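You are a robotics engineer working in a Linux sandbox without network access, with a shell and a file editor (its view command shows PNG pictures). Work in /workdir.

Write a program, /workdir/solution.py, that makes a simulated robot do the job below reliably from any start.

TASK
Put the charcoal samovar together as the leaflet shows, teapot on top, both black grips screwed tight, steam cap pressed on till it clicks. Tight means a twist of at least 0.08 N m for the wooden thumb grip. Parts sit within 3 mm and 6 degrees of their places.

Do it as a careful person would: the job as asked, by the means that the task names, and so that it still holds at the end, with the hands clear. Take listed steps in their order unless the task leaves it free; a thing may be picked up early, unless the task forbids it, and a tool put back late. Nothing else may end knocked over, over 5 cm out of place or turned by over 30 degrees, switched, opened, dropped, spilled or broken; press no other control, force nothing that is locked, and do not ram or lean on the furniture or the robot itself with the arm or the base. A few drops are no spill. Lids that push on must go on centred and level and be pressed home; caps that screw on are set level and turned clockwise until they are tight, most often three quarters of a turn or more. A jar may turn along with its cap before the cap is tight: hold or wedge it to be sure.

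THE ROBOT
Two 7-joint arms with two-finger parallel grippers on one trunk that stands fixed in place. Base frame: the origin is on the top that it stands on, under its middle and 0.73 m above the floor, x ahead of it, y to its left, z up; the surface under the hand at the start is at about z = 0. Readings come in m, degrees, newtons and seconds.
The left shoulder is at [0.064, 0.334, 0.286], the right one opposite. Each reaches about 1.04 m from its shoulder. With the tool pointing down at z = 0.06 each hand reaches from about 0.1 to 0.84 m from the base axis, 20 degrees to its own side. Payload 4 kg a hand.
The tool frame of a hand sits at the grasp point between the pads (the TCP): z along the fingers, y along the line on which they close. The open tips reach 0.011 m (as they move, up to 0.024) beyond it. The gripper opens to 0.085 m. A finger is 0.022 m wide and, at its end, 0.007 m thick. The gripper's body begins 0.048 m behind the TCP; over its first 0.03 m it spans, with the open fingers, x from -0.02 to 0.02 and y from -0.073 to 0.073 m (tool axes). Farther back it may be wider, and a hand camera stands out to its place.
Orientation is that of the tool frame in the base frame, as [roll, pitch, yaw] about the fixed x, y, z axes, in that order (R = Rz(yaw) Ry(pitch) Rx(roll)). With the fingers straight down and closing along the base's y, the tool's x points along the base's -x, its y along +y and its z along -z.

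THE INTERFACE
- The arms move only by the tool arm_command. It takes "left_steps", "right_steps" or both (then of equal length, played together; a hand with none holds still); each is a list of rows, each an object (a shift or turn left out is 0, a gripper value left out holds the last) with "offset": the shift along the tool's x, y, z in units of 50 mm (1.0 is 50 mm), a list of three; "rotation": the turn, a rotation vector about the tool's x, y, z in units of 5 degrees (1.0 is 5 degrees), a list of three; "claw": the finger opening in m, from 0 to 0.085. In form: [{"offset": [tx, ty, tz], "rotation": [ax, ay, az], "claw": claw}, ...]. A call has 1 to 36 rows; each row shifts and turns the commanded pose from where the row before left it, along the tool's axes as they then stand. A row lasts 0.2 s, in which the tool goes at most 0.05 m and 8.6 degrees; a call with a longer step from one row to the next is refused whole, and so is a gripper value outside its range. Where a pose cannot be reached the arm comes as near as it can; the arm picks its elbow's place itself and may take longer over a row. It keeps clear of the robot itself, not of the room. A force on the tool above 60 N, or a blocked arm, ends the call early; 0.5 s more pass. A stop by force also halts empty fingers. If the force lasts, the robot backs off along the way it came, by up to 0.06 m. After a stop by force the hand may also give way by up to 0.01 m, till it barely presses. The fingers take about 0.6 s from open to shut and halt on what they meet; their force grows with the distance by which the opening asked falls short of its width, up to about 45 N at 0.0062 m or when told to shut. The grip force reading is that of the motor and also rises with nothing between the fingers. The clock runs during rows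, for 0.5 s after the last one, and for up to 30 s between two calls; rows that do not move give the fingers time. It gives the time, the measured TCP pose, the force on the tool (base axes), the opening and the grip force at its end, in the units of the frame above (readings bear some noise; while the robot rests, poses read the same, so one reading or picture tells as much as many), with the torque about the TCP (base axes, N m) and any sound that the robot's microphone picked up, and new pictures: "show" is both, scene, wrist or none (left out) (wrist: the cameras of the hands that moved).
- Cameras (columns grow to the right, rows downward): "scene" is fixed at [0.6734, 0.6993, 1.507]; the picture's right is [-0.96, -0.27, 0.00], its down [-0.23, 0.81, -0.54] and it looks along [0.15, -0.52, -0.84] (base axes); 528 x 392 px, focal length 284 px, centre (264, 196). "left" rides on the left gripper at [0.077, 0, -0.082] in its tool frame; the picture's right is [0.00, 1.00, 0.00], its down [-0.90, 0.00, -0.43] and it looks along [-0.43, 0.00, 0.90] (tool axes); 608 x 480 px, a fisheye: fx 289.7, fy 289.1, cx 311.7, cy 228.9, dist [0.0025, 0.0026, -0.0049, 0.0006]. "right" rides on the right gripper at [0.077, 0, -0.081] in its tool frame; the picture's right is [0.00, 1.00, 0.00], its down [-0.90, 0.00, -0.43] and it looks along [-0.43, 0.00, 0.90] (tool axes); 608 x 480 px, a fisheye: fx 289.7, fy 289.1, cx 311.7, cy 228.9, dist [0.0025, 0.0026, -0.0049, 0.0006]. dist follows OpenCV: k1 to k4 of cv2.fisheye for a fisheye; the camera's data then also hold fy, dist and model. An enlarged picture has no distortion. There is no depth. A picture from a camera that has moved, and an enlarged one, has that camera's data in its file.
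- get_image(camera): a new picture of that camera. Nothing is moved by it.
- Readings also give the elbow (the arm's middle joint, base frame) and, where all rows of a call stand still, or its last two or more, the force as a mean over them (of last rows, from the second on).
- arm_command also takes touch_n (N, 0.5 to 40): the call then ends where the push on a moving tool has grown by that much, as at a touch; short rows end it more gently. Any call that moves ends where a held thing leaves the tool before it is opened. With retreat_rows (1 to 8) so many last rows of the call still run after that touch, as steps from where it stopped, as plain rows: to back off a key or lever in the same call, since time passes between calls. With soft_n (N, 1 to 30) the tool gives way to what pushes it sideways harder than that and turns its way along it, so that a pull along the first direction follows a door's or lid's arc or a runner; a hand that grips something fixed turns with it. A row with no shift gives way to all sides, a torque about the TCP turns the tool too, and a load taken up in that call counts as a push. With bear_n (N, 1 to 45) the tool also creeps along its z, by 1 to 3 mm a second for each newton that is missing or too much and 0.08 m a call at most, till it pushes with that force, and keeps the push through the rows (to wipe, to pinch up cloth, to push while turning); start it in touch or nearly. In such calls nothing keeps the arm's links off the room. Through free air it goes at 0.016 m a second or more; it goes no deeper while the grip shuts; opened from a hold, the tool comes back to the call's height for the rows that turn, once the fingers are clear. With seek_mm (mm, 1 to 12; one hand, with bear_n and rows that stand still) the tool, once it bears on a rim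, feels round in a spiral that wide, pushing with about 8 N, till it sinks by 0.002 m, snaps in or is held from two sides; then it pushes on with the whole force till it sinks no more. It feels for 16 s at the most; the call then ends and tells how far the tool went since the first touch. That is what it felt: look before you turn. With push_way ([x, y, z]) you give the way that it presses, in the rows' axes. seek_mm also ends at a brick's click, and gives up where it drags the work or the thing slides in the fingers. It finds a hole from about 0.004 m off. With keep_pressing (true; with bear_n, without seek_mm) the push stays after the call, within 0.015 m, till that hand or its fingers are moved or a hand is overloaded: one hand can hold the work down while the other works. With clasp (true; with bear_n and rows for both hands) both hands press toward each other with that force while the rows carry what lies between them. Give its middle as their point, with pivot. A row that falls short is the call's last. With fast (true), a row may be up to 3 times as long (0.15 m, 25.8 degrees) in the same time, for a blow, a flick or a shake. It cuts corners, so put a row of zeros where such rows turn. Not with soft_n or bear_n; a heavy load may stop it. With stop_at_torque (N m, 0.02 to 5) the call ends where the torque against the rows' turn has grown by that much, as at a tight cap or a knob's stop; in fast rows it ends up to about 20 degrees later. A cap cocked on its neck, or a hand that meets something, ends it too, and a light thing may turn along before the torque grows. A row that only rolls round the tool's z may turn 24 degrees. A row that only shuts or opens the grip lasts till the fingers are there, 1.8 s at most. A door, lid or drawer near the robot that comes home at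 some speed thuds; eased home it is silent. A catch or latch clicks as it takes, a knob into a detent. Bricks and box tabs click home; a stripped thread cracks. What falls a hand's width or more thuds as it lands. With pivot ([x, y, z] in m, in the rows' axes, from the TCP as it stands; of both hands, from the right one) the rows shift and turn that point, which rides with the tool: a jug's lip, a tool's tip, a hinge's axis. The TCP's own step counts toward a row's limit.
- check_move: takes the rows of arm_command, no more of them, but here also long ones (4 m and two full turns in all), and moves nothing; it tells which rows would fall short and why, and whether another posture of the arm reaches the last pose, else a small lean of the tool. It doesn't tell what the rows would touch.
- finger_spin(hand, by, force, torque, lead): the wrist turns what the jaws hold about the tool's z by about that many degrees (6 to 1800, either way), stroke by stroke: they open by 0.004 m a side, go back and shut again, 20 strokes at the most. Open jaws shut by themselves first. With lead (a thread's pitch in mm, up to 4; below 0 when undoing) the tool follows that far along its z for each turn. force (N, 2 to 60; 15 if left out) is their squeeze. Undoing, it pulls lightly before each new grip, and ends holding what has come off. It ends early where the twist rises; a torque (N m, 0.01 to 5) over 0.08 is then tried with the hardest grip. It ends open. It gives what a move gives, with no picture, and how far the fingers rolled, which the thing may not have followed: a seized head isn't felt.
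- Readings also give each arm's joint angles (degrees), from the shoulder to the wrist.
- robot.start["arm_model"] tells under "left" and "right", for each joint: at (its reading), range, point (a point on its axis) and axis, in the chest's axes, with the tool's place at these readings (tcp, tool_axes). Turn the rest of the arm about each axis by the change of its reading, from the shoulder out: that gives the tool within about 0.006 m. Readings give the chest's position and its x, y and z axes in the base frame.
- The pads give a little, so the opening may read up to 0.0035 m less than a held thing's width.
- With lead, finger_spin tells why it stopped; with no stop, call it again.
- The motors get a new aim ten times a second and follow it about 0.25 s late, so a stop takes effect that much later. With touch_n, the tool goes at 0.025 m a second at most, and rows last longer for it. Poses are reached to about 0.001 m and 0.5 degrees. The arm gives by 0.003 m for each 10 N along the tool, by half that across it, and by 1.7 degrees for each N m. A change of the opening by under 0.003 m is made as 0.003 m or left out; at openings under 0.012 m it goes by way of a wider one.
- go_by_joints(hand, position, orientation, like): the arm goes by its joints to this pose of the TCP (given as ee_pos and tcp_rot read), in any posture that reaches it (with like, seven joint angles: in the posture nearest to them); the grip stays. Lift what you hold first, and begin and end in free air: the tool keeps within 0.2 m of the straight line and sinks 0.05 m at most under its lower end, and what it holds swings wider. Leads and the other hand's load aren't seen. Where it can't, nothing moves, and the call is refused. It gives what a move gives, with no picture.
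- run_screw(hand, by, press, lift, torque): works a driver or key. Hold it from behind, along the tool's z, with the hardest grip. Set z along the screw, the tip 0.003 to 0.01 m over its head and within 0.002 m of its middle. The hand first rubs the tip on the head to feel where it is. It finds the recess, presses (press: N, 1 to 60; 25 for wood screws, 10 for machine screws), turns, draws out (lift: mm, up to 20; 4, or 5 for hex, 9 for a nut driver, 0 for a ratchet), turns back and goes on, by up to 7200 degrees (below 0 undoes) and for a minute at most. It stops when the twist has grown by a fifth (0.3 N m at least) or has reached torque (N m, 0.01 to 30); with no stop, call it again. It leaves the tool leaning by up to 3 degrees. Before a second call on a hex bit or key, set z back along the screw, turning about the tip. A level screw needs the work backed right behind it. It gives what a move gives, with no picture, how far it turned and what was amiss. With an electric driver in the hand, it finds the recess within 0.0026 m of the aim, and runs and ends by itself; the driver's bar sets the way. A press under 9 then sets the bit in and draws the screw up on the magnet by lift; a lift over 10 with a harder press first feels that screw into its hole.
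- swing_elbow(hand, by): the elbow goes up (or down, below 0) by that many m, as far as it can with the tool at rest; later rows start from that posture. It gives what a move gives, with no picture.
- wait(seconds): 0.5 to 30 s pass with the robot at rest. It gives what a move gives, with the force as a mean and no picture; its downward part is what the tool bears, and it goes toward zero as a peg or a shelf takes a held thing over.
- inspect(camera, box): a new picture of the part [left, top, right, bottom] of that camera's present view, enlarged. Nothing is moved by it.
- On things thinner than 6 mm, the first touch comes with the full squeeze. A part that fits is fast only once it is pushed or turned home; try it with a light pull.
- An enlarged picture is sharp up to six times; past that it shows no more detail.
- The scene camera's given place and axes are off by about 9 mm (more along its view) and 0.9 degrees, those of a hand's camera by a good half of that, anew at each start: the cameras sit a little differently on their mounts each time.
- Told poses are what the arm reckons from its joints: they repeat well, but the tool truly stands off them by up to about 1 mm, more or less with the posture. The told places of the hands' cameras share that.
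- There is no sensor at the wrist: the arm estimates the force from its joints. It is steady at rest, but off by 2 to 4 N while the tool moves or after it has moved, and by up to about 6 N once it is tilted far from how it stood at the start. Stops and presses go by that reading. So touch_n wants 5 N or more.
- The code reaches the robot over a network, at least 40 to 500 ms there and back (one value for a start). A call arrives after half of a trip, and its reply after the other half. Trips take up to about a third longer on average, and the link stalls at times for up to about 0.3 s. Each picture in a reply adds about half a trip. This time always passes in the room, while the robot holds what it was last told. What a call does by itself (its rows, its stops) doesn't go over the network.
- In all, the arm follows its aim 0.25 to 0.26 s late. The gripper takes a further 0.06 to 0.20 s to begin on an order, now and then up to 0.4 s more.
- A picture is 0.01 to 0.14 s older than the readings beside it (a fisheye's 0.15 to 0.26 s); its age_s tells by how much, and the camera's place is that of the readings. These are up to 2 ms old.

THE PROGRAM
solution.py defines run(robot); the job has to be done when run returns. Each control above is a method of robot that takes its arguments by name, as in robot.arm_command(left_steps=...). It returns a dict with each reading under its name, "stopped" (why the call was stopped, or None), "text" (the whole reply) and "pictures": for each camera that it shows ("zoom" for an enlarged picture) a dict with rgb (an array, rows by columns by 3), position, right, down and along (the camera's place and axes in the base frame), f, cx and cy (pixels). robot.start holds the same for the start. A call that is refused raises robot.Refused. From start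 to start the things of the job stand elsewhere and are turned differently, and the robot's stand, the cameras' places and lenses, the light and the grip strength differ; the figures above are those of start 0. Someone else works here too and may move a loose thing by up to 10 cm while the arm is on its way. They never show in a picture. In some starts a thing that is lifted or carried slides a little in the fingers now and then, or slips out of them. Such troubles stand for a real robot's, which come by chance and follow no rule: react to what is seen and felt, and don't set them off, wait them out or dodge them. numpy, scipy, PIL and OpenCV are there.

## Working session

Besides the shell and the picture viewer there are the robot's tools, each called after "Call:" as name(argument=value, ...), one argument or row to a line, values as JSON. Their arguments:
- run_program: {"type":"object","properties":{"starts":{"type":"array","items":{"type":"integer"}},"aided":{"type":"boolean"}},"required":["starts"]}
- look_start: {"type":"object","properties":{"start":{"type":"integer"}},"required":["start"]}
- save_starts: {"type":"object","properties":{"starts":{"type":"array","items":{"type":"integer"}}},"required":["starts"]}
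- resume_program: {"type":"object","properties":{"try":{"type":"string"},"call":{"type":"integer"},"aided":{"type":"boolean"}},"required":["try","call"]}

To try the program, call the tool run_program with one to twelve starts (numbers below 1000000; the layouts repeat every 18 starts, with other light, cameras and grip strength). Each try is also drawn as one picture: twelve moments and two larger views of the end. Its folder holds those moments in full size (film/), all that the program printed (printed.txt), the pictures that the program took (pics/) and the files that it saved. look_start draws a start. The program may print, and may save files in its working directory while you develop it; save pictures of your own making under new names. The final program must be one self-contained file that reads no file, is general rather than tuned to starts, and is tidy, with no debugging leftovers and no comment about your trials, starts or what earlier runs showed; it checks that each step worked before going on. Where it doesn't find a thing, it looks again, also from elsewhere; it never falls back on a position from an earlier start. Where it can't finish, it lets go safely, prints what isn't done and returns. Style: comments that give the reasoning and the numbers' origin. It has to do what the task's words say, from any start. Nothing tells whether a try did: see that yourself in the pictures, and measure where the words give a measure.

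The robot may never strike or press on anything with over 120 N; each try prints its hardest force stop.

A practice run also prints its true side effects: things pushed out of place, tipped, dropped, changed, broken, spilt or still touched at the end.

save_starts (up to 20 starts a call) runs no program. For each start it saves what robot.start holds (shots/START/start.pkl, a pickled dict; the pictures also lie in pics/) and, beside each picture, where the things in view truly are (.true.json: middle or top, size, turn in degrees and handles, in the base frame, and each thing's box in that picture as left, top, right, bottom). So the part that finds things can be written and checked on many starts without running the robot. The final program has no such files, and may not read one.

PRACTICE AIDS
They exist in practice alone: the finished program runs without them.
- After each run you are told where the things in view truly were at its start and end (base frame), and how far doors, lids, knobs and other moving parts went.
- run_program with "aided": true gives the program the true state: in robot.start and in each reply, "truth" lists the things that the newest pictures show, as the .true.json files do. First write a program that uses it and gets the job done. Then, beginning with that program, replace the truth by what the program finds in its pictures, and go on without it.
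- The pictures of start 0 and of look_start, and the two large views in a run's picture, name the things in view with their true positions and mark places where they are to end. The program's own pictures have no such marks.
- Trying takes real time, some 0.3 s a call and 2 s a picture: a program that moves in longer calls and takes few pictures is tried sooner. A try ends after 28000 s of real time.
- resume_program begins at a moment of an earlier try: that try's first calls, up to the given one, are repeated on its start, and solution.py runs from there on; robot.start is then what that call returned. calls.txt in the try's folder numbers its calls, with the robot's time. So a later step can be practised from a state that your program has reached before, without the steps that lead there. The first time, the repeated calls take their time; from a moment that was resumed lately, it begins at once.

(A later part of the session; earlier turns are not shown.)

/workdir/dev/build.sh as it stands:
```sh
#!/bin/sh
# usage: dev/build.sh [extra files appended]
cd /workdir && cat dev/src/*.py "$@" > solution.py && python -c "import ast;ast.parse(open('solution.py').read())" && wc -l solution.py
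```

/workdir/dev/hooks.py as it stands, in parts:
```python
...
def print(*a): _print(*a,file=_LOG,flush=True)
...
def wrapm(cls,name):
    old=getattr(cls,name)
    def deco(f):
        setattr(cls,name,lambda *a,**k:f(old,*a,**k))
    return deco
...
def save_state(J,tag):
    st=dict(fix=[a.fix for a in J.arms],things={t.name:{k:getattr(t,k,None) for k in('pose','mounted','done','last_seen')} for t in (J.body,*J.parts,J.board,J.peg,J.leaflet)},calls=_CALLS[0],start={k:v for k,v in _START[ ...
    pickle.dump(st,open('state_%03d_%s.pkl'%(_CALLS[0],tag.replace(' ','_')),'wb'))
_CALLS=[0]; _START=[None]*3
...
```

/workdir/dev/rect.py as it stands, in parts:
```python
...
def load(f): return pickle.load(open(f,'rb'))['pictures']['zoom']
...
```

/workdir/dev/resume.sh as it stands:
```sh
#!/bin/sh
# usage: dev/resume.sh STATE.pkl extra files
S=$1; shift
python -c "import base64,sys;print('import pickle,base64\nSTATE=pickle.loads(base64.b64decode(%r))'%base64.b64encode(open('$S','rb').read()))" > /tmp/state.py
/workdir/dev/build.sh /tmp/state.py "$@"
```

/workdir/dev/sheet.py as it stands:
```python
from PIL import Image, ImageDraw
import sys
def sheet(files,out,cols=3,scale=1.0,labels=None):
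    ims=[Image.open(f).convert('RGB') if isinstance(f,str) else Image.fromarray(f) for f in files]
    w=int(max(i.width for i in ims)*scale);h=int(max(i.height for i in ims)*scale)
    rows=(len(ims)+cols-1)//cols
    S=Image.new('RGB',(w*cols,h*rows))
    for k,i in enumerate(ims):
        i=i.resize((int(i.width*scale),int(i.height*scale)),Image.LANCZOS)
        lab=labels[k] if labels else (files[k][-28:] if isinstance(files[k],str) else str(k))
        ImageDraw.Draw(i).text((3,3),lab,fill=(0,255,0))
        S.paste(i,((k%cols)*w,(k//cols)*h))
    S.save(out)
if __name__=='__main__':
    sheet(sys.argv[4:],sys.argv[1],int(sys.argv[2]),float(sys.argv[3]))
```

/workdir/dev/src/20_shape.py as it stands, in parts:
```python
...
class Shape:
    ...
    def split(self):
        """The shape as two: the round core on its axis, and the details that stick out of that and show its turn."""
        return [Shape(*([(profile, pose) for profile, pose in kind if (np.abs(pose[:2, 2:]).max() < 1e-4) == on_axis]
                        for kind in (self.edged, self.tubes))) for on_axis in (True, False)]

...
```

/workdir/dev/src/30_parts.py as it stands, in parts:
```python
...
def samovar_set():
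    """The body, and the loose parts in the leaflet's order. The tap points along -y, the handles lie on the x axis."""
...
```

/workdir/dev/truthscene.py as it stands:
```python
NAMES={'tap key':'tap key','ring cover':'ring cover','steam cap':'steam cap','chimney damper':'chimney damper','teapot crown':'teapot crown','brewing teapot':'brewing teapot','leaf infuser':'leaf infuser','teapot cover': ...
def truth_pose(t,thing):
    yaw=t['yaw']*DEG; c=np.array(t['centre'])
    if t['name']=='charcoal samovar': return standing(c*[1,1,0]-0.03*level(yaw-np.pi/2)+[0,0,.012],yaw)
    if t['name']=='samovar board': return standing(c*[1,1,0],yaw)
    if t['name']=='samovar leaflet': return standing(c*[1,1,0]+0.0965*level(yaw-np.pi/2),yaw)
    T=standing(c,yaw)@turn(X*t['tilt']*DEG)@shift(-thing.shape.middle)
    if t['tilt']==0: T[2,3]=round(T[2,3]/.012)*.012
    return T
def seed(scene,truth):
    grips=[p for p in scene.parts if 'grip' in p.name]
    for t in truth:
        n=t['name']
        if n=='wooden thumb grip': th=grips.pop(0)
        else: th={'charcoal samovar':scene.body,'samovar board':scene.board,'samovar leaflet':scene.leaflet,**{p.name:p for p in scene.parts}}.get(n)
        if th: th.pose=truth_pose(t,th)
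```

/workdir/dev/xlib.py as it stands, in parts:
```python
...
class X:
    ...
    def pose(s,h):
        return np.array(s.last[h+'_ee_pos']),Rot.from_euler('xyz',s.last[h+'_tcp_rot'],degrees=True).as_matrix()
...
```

```bash
cd /workdir && cat > dev/tt.py <<'E'
import pickle,glob,sys
last={}
for f in sorted(glob.glob('runs/%03d_*/[0-9]*.pkl'%int(sys.argv[1])),key=lambda f:int(f.split('/')[-1].split('_')[0])):
    T=pickle.load(open(f,'rb')).get('truth') or ()
    for t in T:
        n=t['name']
        if not any(k in n for k in sys.argv[2:]): continue
        s=(t['centre'],t['yaw'],t['tilt'])
        if last.get(n)!=s: print(f.split('/')[-1][:28],n,s)
        last[n]=s
E
python dev/tt.py 19 charcoal key 'ring cover' | head -50; sed -n '143,192p' runs/019_start7/calls.txt | tr '\n' ';'
```

```text
003_samovar_body.pkl charcoal samovar ([0.488, -0.152, 0.112], -141.0, 0)
003_samovar_body.pkl tap key ([0.658, -0.022, 0.042], -120.0, 0)
003_samovar_body.pkl ring cover ([0.636, -0.306, 0.025], 133.0, 0)
032_held_tap_key.pkl tap key ([0.658, -0.023, 0.102], -119.0, 0)
033_samovar_body.pkl tap key ([0.403, -0.138, 0.154], -140.0, 0)
036_held_tap_key.pkl tap key ([0.445, -0.098, 0.155], -141.0, 0)
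037_tap_key.pkl tap key ([0.444, -0.098, 0.12], -141.0, 0)
040_held_ring_cover.pkl ring cover ([0.636, -0.307, 0.085], 133.0, 0)
041_samovar_body.pkl ring cover ([0.406, -0.215, 0.265], -141.0, 0)
044_held_ring_cover.pkl ring cover ([0.507, -0.175, 0.236], -141.0, 0)
045_ring_cover.pkl ring cover ([0.507, -0.176, 0.184], -141.0, 0)
053_left_thumb_grip.pkl ring cover ([0.507, -0.175, 0.184], -140.0, 0)
055_examine_right_thumb_grip charcoal samovar ([0.485, -0.15, 0.112], -141.0, 0)
055_examine_right_thumb_grip tap key ([0.442, -0.097, 0.12], -136.0, 0)
055_examine_right_thumb_grip ring cover ([0.504, -0.173, 0.184], -145.0, 0)
061_right_thumb_grip.pkl ring cover ([0.504, -0.174, 0.184], -145.0, 0)
063_examine_steam_cap.pkl ring cover ([0.504, -0.173, 0.184], -139.0, 0)
143 252.7 s check_move;144 254.7 s arm_command;145 255.9 s arm_command;146 259.1 s arm_command;147 260.1 s arm_command;148 263.0 s arm_command;149 264.0 s arm_command;150 266.8 s arm_command;151 268.4 s arm_command;152 269.4 s arm_command;153 272.9 s arm_command;154 275.0 s arm_command;155 277.7 s arm_command;156 279.4 s arm_command;157 280.4 s arm_command;158 283.3 s arm_command;159 284.3 s arm_command;160 287.0 s arm_command;161 288.6 s arm_command;162 294.2 s arm_command;163 297.1 s arm_command;164 298.3 s arm_command;165 301.0 s arm_command;166 302.7 s arm_command;167 303.7 s arm_command;168 307.2 s arm_command;169 308.9 s arm_command;170 311.7 s arm_command;171 313.3 s arm_command;172 318.9 s arm_command;173 321.6 s arm_command;174 322.6 s arm_command;175 325.4 s arm_command;176 327.0 s arm_command;177 333.4 s finger_spin;178 336.6 s arm_command;179 343.0 s finger_spin;180 346.0 s arm_command;181 352.4 s finger_spin;182 355.7 s arm_command;183 368.0 s finger_spin;184 370.1 s arm_command;185 381.2 s finger_spin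;186 383.0 s arm_command;187 384.2 s arm_command;188 385.2 s arm_command;189 387.2 s arm_command;190 388.6 s arm_command;191 389.1 s check_move;192 392.1 s arm_command;
```

```bash
cd /workdir/runs/019_start7 && python /workdir/dev/sheet.py /workdir/viz/a.png 4 0.55 034*.jpg 037*.jpg 038*.jpg 049*.jpg 050*.jpg 052*.jpg 057*.jpg 058*.jpg 065*.jpg 068*.jpg 069*.jpg 070*.jpg; du -sh /workdir/runs; df -h /workdir | tail -1
```

```text
3.0G	/workdir/runs
/dev/vda        252G  4.5G   77G   6% /
```

View /workdir/viz/a.png

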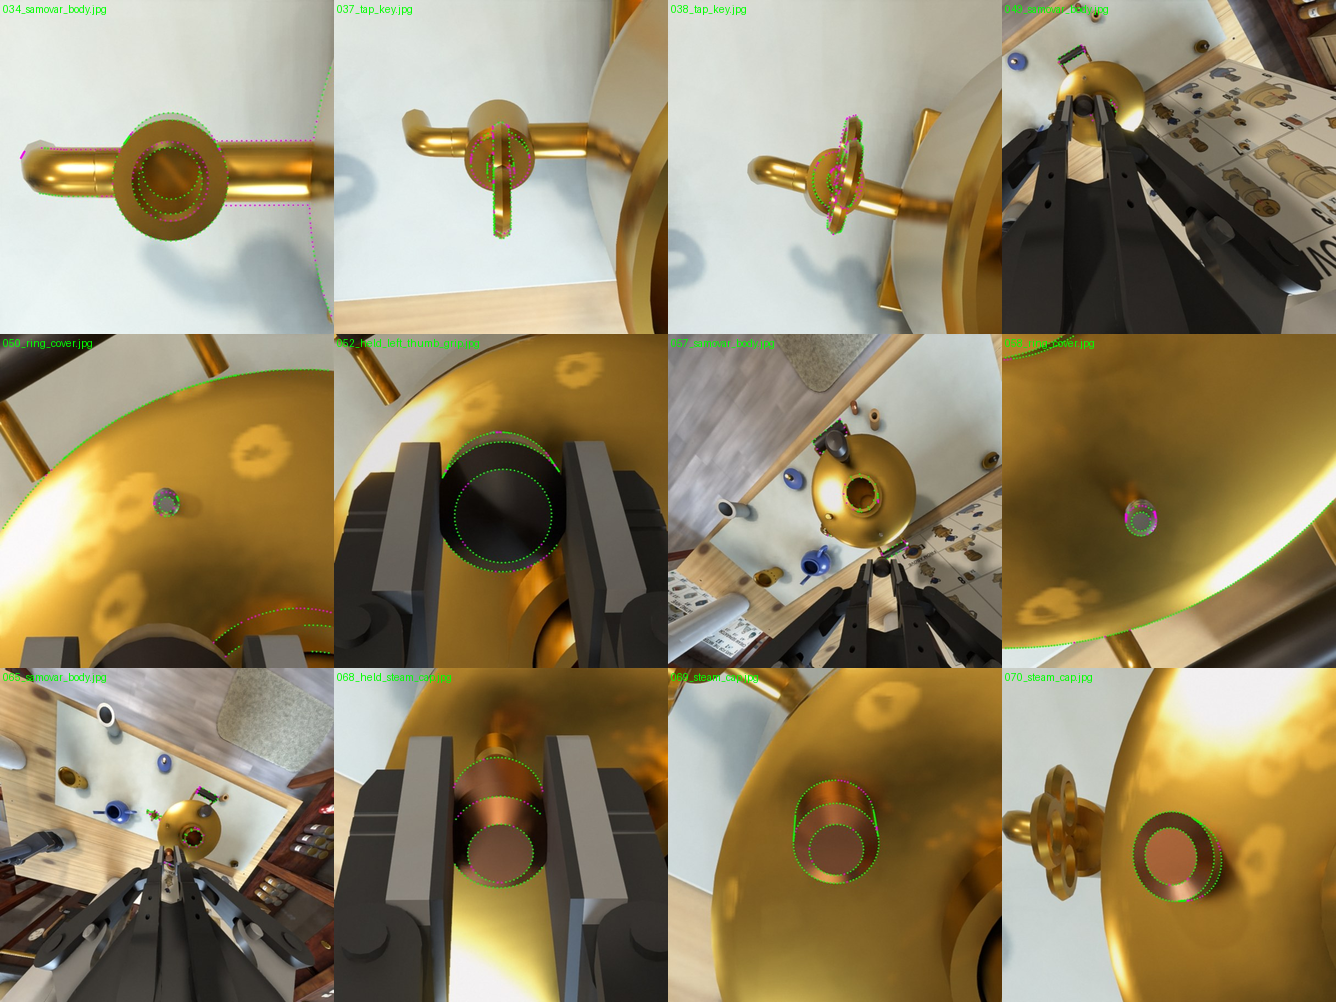

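```bash
cd /workdir && rm -f runs/019_start7/{1,2,3,4,5,6,7,8,9}[0-9][0-9]*_spot.* runs/019_start7/{1,2,3,4,5,6,7,8,9}[0-9][0-9]*_glance* && rm -rf runs/019_start7/pics && cat >> dev/hooks.py <<'E'
# ---- watchdog
class Enough(BaseException): pass
LIMITS=dict(time=1700,troubles=6,until=None,advances=99)
_old_print=print
def print(*a):
    _old_print(*a)
    if isinstance(a[0],str) and any(a[0].startswith(p.name+': ') for p in samovar_names):
        LIMITS['troubles']-=1
        if LIMITS['troubles']<0: raise Enough
samovar_names=samovar_set()[1]
@wrapm(Arm,'note')
def _(old,self,reply):
    if reply['time']>LIMITS['time']: raise Enough
    return old(self,reply)
@wrapm(Job,'advance')
def _(old,self,part):
    LIMITS['advances']-=1
    if part.name==LIMITS['until'] or LIMITS['advances']<0: save_state(self,part.name); raise Enough
    old(self,part)
_run2=run
def run(robot):
    try: _run2(robot)
    except Enough: pass
E
cat > dev/trace.py <<'E'
LIMITS.update(advances=1)
_L={}
def trace(arm,tag):
    r=arm.reply; T=_START[1].r.get_image(camera='scene').get('truth') or (); _CALLS[0]+=1
    ch=[]
    for t in T:
        if any(k in t['name'] for k in('charcoal','key','ring')):
            s=(t['centre'],t['yaw'])
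            if _L.get(t['name'])!=s: ch.append('%s %s'%(t['name'][:4],s))
            _L[t['name']]=s
    print('   ',tag,np.round(arm.pose[:3,3]*1e3,1),'F',r[arm.side+'_ft_force'],'T',r[arm.side+'_ft_torque'],'op %.1f'%(arm.opening*1e3),ch)
for _n in('roll','fingers','slide','sink'):
    def _mk(n):
        @wrapm(Arm,n)
        def _(old,self,*a,**k):
            r=old(self,*a,**k); trace(self,n); return r
    _mk(_n)
@wrapm(Arm,'note')
def _(old,self,reply):
    r=old(self,reply)
    if 'fingers rolled' in reply: trace(self,'SPIN')
    return r
E
ls runs/019_start7/state_1*; dev/resume.sh runs/019_start7/state_142_left_thumb_grip.pkl dev/truthscene.py dev/hooks.py dev/trace.py
```

```text
runs/019_start7/state_1159_steam_cap.pkl
runs/019_start7/state_119_left_thumb_grip.pkl
runs/019_start7/state_119_ring_cover.pkl
runs/019_start7/state_142_left_thumb_grip.pkl
runs/019_start7/state_1441_steam_cap.pkl
runs/019_start7/state_1755_steam_cap.pkl
runs/019_start7/state_190_right_thumb_grip.pkl
1982 solution.py
```

Call:
resume_program(
  try="019_start7",
  call=142,
  aided=true,
)

```text
start 7: the program ran to its end; ended at 405 s after 94 calls; force stops 0; side effects: none; picture: runs/020_start7/film.png
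truly, at the start (base frame, m): charcoal samovar middle [0.488, -0.152, 0.112], turned -141.0 degrees; tap key middle [0.658, -0.022, 0.042], turned -120.0 degrees; ring cover middle [0.636, -0.306, 0.025], turned 133.0 degrees; chimney damper middle [0.673, -0.468, 0.025], turned 66.0 degrees; teapot crown middle [0.235, 0.14, 0.035], turned -166.0 degrees; brewing teapot middle [0.315, -0.023, 0.045], turned 155.0 degrees; leaf infuser middle [0.44, 0.216, 0.031], turned -135.0 degrees; teapot cover middle [0.548, 0.053, 0.027], turned 76.0 degrees; wooden thumb grip middle [0.803, -0.21, 0.025], turned 106.0 degrees; wooden thumb grip middle [0.866, -0.277, 0.025], turned 174.0 degrees; steam cap middle [0.723, -0.101, 0.021], turned -95.0 degrees; samovar leaflet middle [0.447, -0.474, 0.133], turned 130.0 degrees; samovar board middle [0.515, -0.097, 0.018], turned 133.0 degrees
truly, at the end (base frame, m): charcoal samovar middle [0.488, -0.152, 0.112], turned -141.0 degrees; tap key middle [0.444, -0.098, 0.12], turned -141.0 degrees; ring cover middle [0.506, -0.175, 0.184], turned -142.0 degrees; chimney damper middle [0.673, -0.468, 0.025], turned 66.0 degrees; teapot crown middle [0.235, 0.14, 0.035], turned -166.0 degrees; brewing teapot middle [0.315, -0.023, 0.045], turned 155.0 degrees; leaf infuser middle [0.44, 0.216, 0.031], turned -135.0 degrees; teapot cover middle [0.548, 0.053, 0.027], turned 76.0 degrees; wooden thumb grip middle [0.803, -0.21, 0.025], turned 106.0 degrees; wooden thumb grip middle [0.55, -0.141, 0.196], turned -179.0 degrees; steam cap middle [0.723, -0.101, 0.021], turned -95.0 degrees; samovar board middle [0.515, -0.097, 0.018], turned 133.0 degrees; samovar leaflet middle [0.447, -0.474, 0.133], turned 130.0 degrees
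['    fingers [ 550.2 -140.1  278.4] F [-0.8, -0.2, -0.5] T [0.01, -0.2, 0.02] op 85.3 []', 'END t405 cpu 3']
```

```bash
cd /workdir; cut -c1-190 runs/020_start7/log.txt
```

```text
t252 call 142 ADVANCE left thumb grip
    fingers [ 549.7 -140.4  262.3] F [0.4, -0.2, -0.7] T [0.04, -0.06, 0.09] op 38.8 ['char ([0.488, -0.152, 0.112], -141.0)', 'tap  ([0.444, -0.098, 0.12], -141.0)', 'ring ([0.507, -0.175, 
  sink False [ 0.6 -0.1  0.7] F [0.7, -0.3, -0.3] op 38.8
    sink [ 551.  -140.9  219. ] F [0.7, -0.3, -0.3] T [-0.12, 0.09, 0.03] op 38.8 []
    fingers [ 551.  -140.8  219.2] F [0.6, 0.7, 0.2] T [-0.2, 0.1, 0.04] op 22.8 ['ring ([0.508, -0.176, 0.184], -141.0)']
    roll [ 550.5 -141.   218.5] F [-1.7, -1.1, -0.1] T [-0.01, 0.07, 0.07] op 22.4 ['ring ([0.508, -0.175, 0.184], -141.0)']
    fingers [ 550.7 -141.   218.6] F [0.4, -0.4, 0.1] T [0.08, 0.05, 0.07] op 31.3 []
    roll [ 551.  -140.7  218.9] F [0.0, 1.0, 0.2] T [-0.19, 0.03, 0.03] op 31.3 []
    slide [ 549.7 -140.8  217.7] F [0.2, -0.3, -0.1] T [-0.05, -0.06, 0.13] op 31.3 []
    fingers [ 549.8 -141.   217.7] F [0.3, -1.3, 0.3] T [0.07, -0.07, 0.14] op 22.8 []
    roll [ 549.4 -140.1  217.7] F [1.3, 0.0, 0.8] T [0.04, 0.22, 0.11] op 22.8 ['ring ([0.506, -0.176, 0.184], -141.0)']
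    fingers [ 549.5 -140.4  217.8] F [1.1, -0.4, 0.9] T [0.04, 0.23, 0.12] op 31.3 []
    roll [ 550.  -141.5  218.1] F [-0.4, -0.6, -0.1] T [0.04, 0.09, 0.13] op 31.3 []
    slide [ 550.4 -139.9  218. ] F [1.0, 0.1, 0.4] T [-0.09, 0.15, 0.06] op 31.3 []
    fingers [ 550.4 -139.8  217.9] F [1.0, 0.3, 0.5] T [-0.1, 0.14, 0.06] op 22.8 []
    roll [ 549.4 -139.3  217.9] F [-3.0, -2.1, 0.5] T [-0.25, -0.02, 0.02] op 22.4 ['ring ([0.508, -0.175, 0.184], -139.0)']
    fingers [ 550.3 -140.   218.3] F [0.5, 0.2, -0.4] T [-0.08, 0.16, -0.06] op 31.3 []
    roll [ 550.5 -140.5  218.3] F [0.6, 0.3, -0.4] T [0.04, 0.04, 0.08] op 31.3 []
    slide [ 550.4 -140.3  218.1] F [1.0, -0.3, -0.9] T [0.04, 0.08, -0.01] op 31.3 []
    fingers [ 550.3 -140.2  218.1] F [0.5, 0.3, -0.8] T [0.01, 0.06, 0.03] op 22.8 ['ring ([0.508, -0.176, 0.184], -140.0)']
    roll [ 550.1 -140.   217.4] F [0.4, -1.0, 0.4] T [0.33, -0.1, 0.09] op 22.8 ['ring ([0.508, -0.175, 0.184], -140.0)']
    fingers [ 550.3 -140.1  218. ] F [-0.2, -0.5, -0.5] T [0.14, -0.16, 0.07] op 31.3 []
    roll [ 550.7 -140.1  218.2] F [0.5, -1.2, 0.3] T [0.13, 0.16, -0.1] op 31.3 []
    slide [ 549.4 -141.3  218.1] F [0.5, -1.0, 0.0] T [0.13, 0.09, 0.04] op 31.3 []
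    fingers [ 549.3 -141.3  218.1] F [0.4, -1.1, 0.0] T [0.16, 0.12, 0.0] op 22.8 []
    roll [ 549.7 -140.3  217.8] F [1.3, 0.6, -0.8] T [0.25, 0.16, 0.25] op 22.4 ['ring ([0.506, -0.176, 0.184], -141.0)']
    fingers [ 549.8 -140.8  217.7] F [0.7, -0.5, -0.7] T [0.16, 0.28, 0.26] op 31.3 ['ring ([0.506, -0.176, 0.184], -142.0)']
    roll [ 550.  -141.9  217.4] F [-0.1, -1.8, -0.5] T [0.29, -0.15, 0.16] op 31.3 []
    slide [ 549.6 -140.6  218.5] F [-0.6, -1.9, -1.1] T [0.28, -0.25, 0.11] op 31.3 []
    fingers [ 549.7 -140.6  218.2] F [0.0, -1.3, -1.0] T [0.26, -0.12, 0.12] op 22.8 ['ring ([0.506, -0.176, 0.184], -141.0)']
    roll [ 549.4 -139.9  218.7] F [-2.3, -2.8, -0.9] T [-0.15, 0.05, 0.08] op 22.8 ['ring ([0.508, -0.175, 0.184], -139.0)']
    fingers [ 550.  -139.7  218.9] F [0.0, 0.5, -0.3] T [-0.24, -0.01, 0.13] op 31.6 []
    roll [ 550.9 -140.6  219.1] F [0.6, 0.4, -0.2] T [-0.04, 0.11, 0.16] op 31.6 []
    slide [ 549.5 -140.5  218.2] F [0.4, -0.6, 1.0] T [0.1, 0.07, 0.11] op 31.6 []
    t 347.1 right STOP  ['fingers rolled: 60.0'] F [-0.2, -0.7, -0.7] op 0.0347
    SPIN [ 549.8 -140.7  217.9] F [-0.2, -0.7, -0.7] T [0.04, -0.16, 0.02] op 34.7 ['ring ([0.508, -0.176, 0.184], -140.0)']
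    slide [ 549.8 -140.4  217.7] F [-0.1, -0.8, -0.3] T [0.18, -0.03, 0.07] op 34.7 []
    t 357.1 right STOP  ['fingers rolled: 60.0'] F [-0.9, -0.3, -0.3] op 0.0347
    SPIN [ 550.5 -140.9  217.7] F [-0.9, -0.3, -0.3] T [0.19, -0.14, 0.18] op 34.7 ['ring ([0.508, -0.175, 0.184], -141.0)']
    slide [ 550.4 -140.4  218. ] F [-1.2, -1.1, 1.0] T [0.25, -0.13, 0.03] op 34.7 []
    t 367.0 right STOP  ['fingers rolled: 60.0'] F [0.0, -0.1, -1.3] op 0.0347
    SPIN [ 550.3 -140.7  218.8] F [0.0, -0.1, -1.3] T [0.09, 0.02, 0.04] op 34.7 ['ring ([0.507, -0.175, 0.184], -142.0)']
    slide [ 549.9 -140.7  217.6] F [-0.4, -0.4, 0.8] T [0.07, 0.08, 0.04] op 34.7 []
    t 382.6 right STOP the twist at the wrist rose to the torque asked for ['fingers rolled: 17.0'] F [0.1, 1.0, -1.1] op 0.0347
    SPIN [ 550.1 -141.9  217.4] F [0.1, 1.0, -1.1] T [-0.23, -0.13, 0.08] op 34.7 ['ring ([0.506, -0.175, 0.184], -143.0)']
    slide [ 550.6 -140.8  218.7] F [0.3, -0.9, -0.7] T [0.17, -0.02, -0.13] op 34.7 []
    t 396.6 right STOP the twist at the wrist rose to the torque asked for ['fingers rolled: 2.0'] F [-0.7, 0.0, -0.6] op 0.0347
    SPIN [ 551.1 -143.1  218.2] F [-0.7, 0.0, -0.6] T [0.0, -0.01, 0.11] op 34.7 ['ring ([0.507, -0.176, 0.184], -143.0)']
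    slide [ 550.4 -140.4  218.7] F [-0.3, 0.2, -0.5] T [-0.09, -0.06, -0.04] op 34.7 []
    fingers [ 550.5 -140.5  218.7] F [0.2, 0.0, -0.1] T [-0.13, -0.05, 0.0] op 22.8 ['ring ([0.506, -0.175, 0.184], -142.0)']
    fingers [ 550.3 -140.3  218.5] F [-0.2, 0.3, 0.0] T [-0.12, -0.02, -0.03] op 30.9 []
    slide [ 550.2 -140.1  278.6] F [-0.9, -0.2, -0.5] T [0.01, -0.2, 0.01] op 30.9 []
    fingers [ 550.2 -140.1  278.4] F [-0.8, -0.2, -0.5] T [0.01, -0.2, 0.02] op 85.3 []
END t405 cpu 3
```

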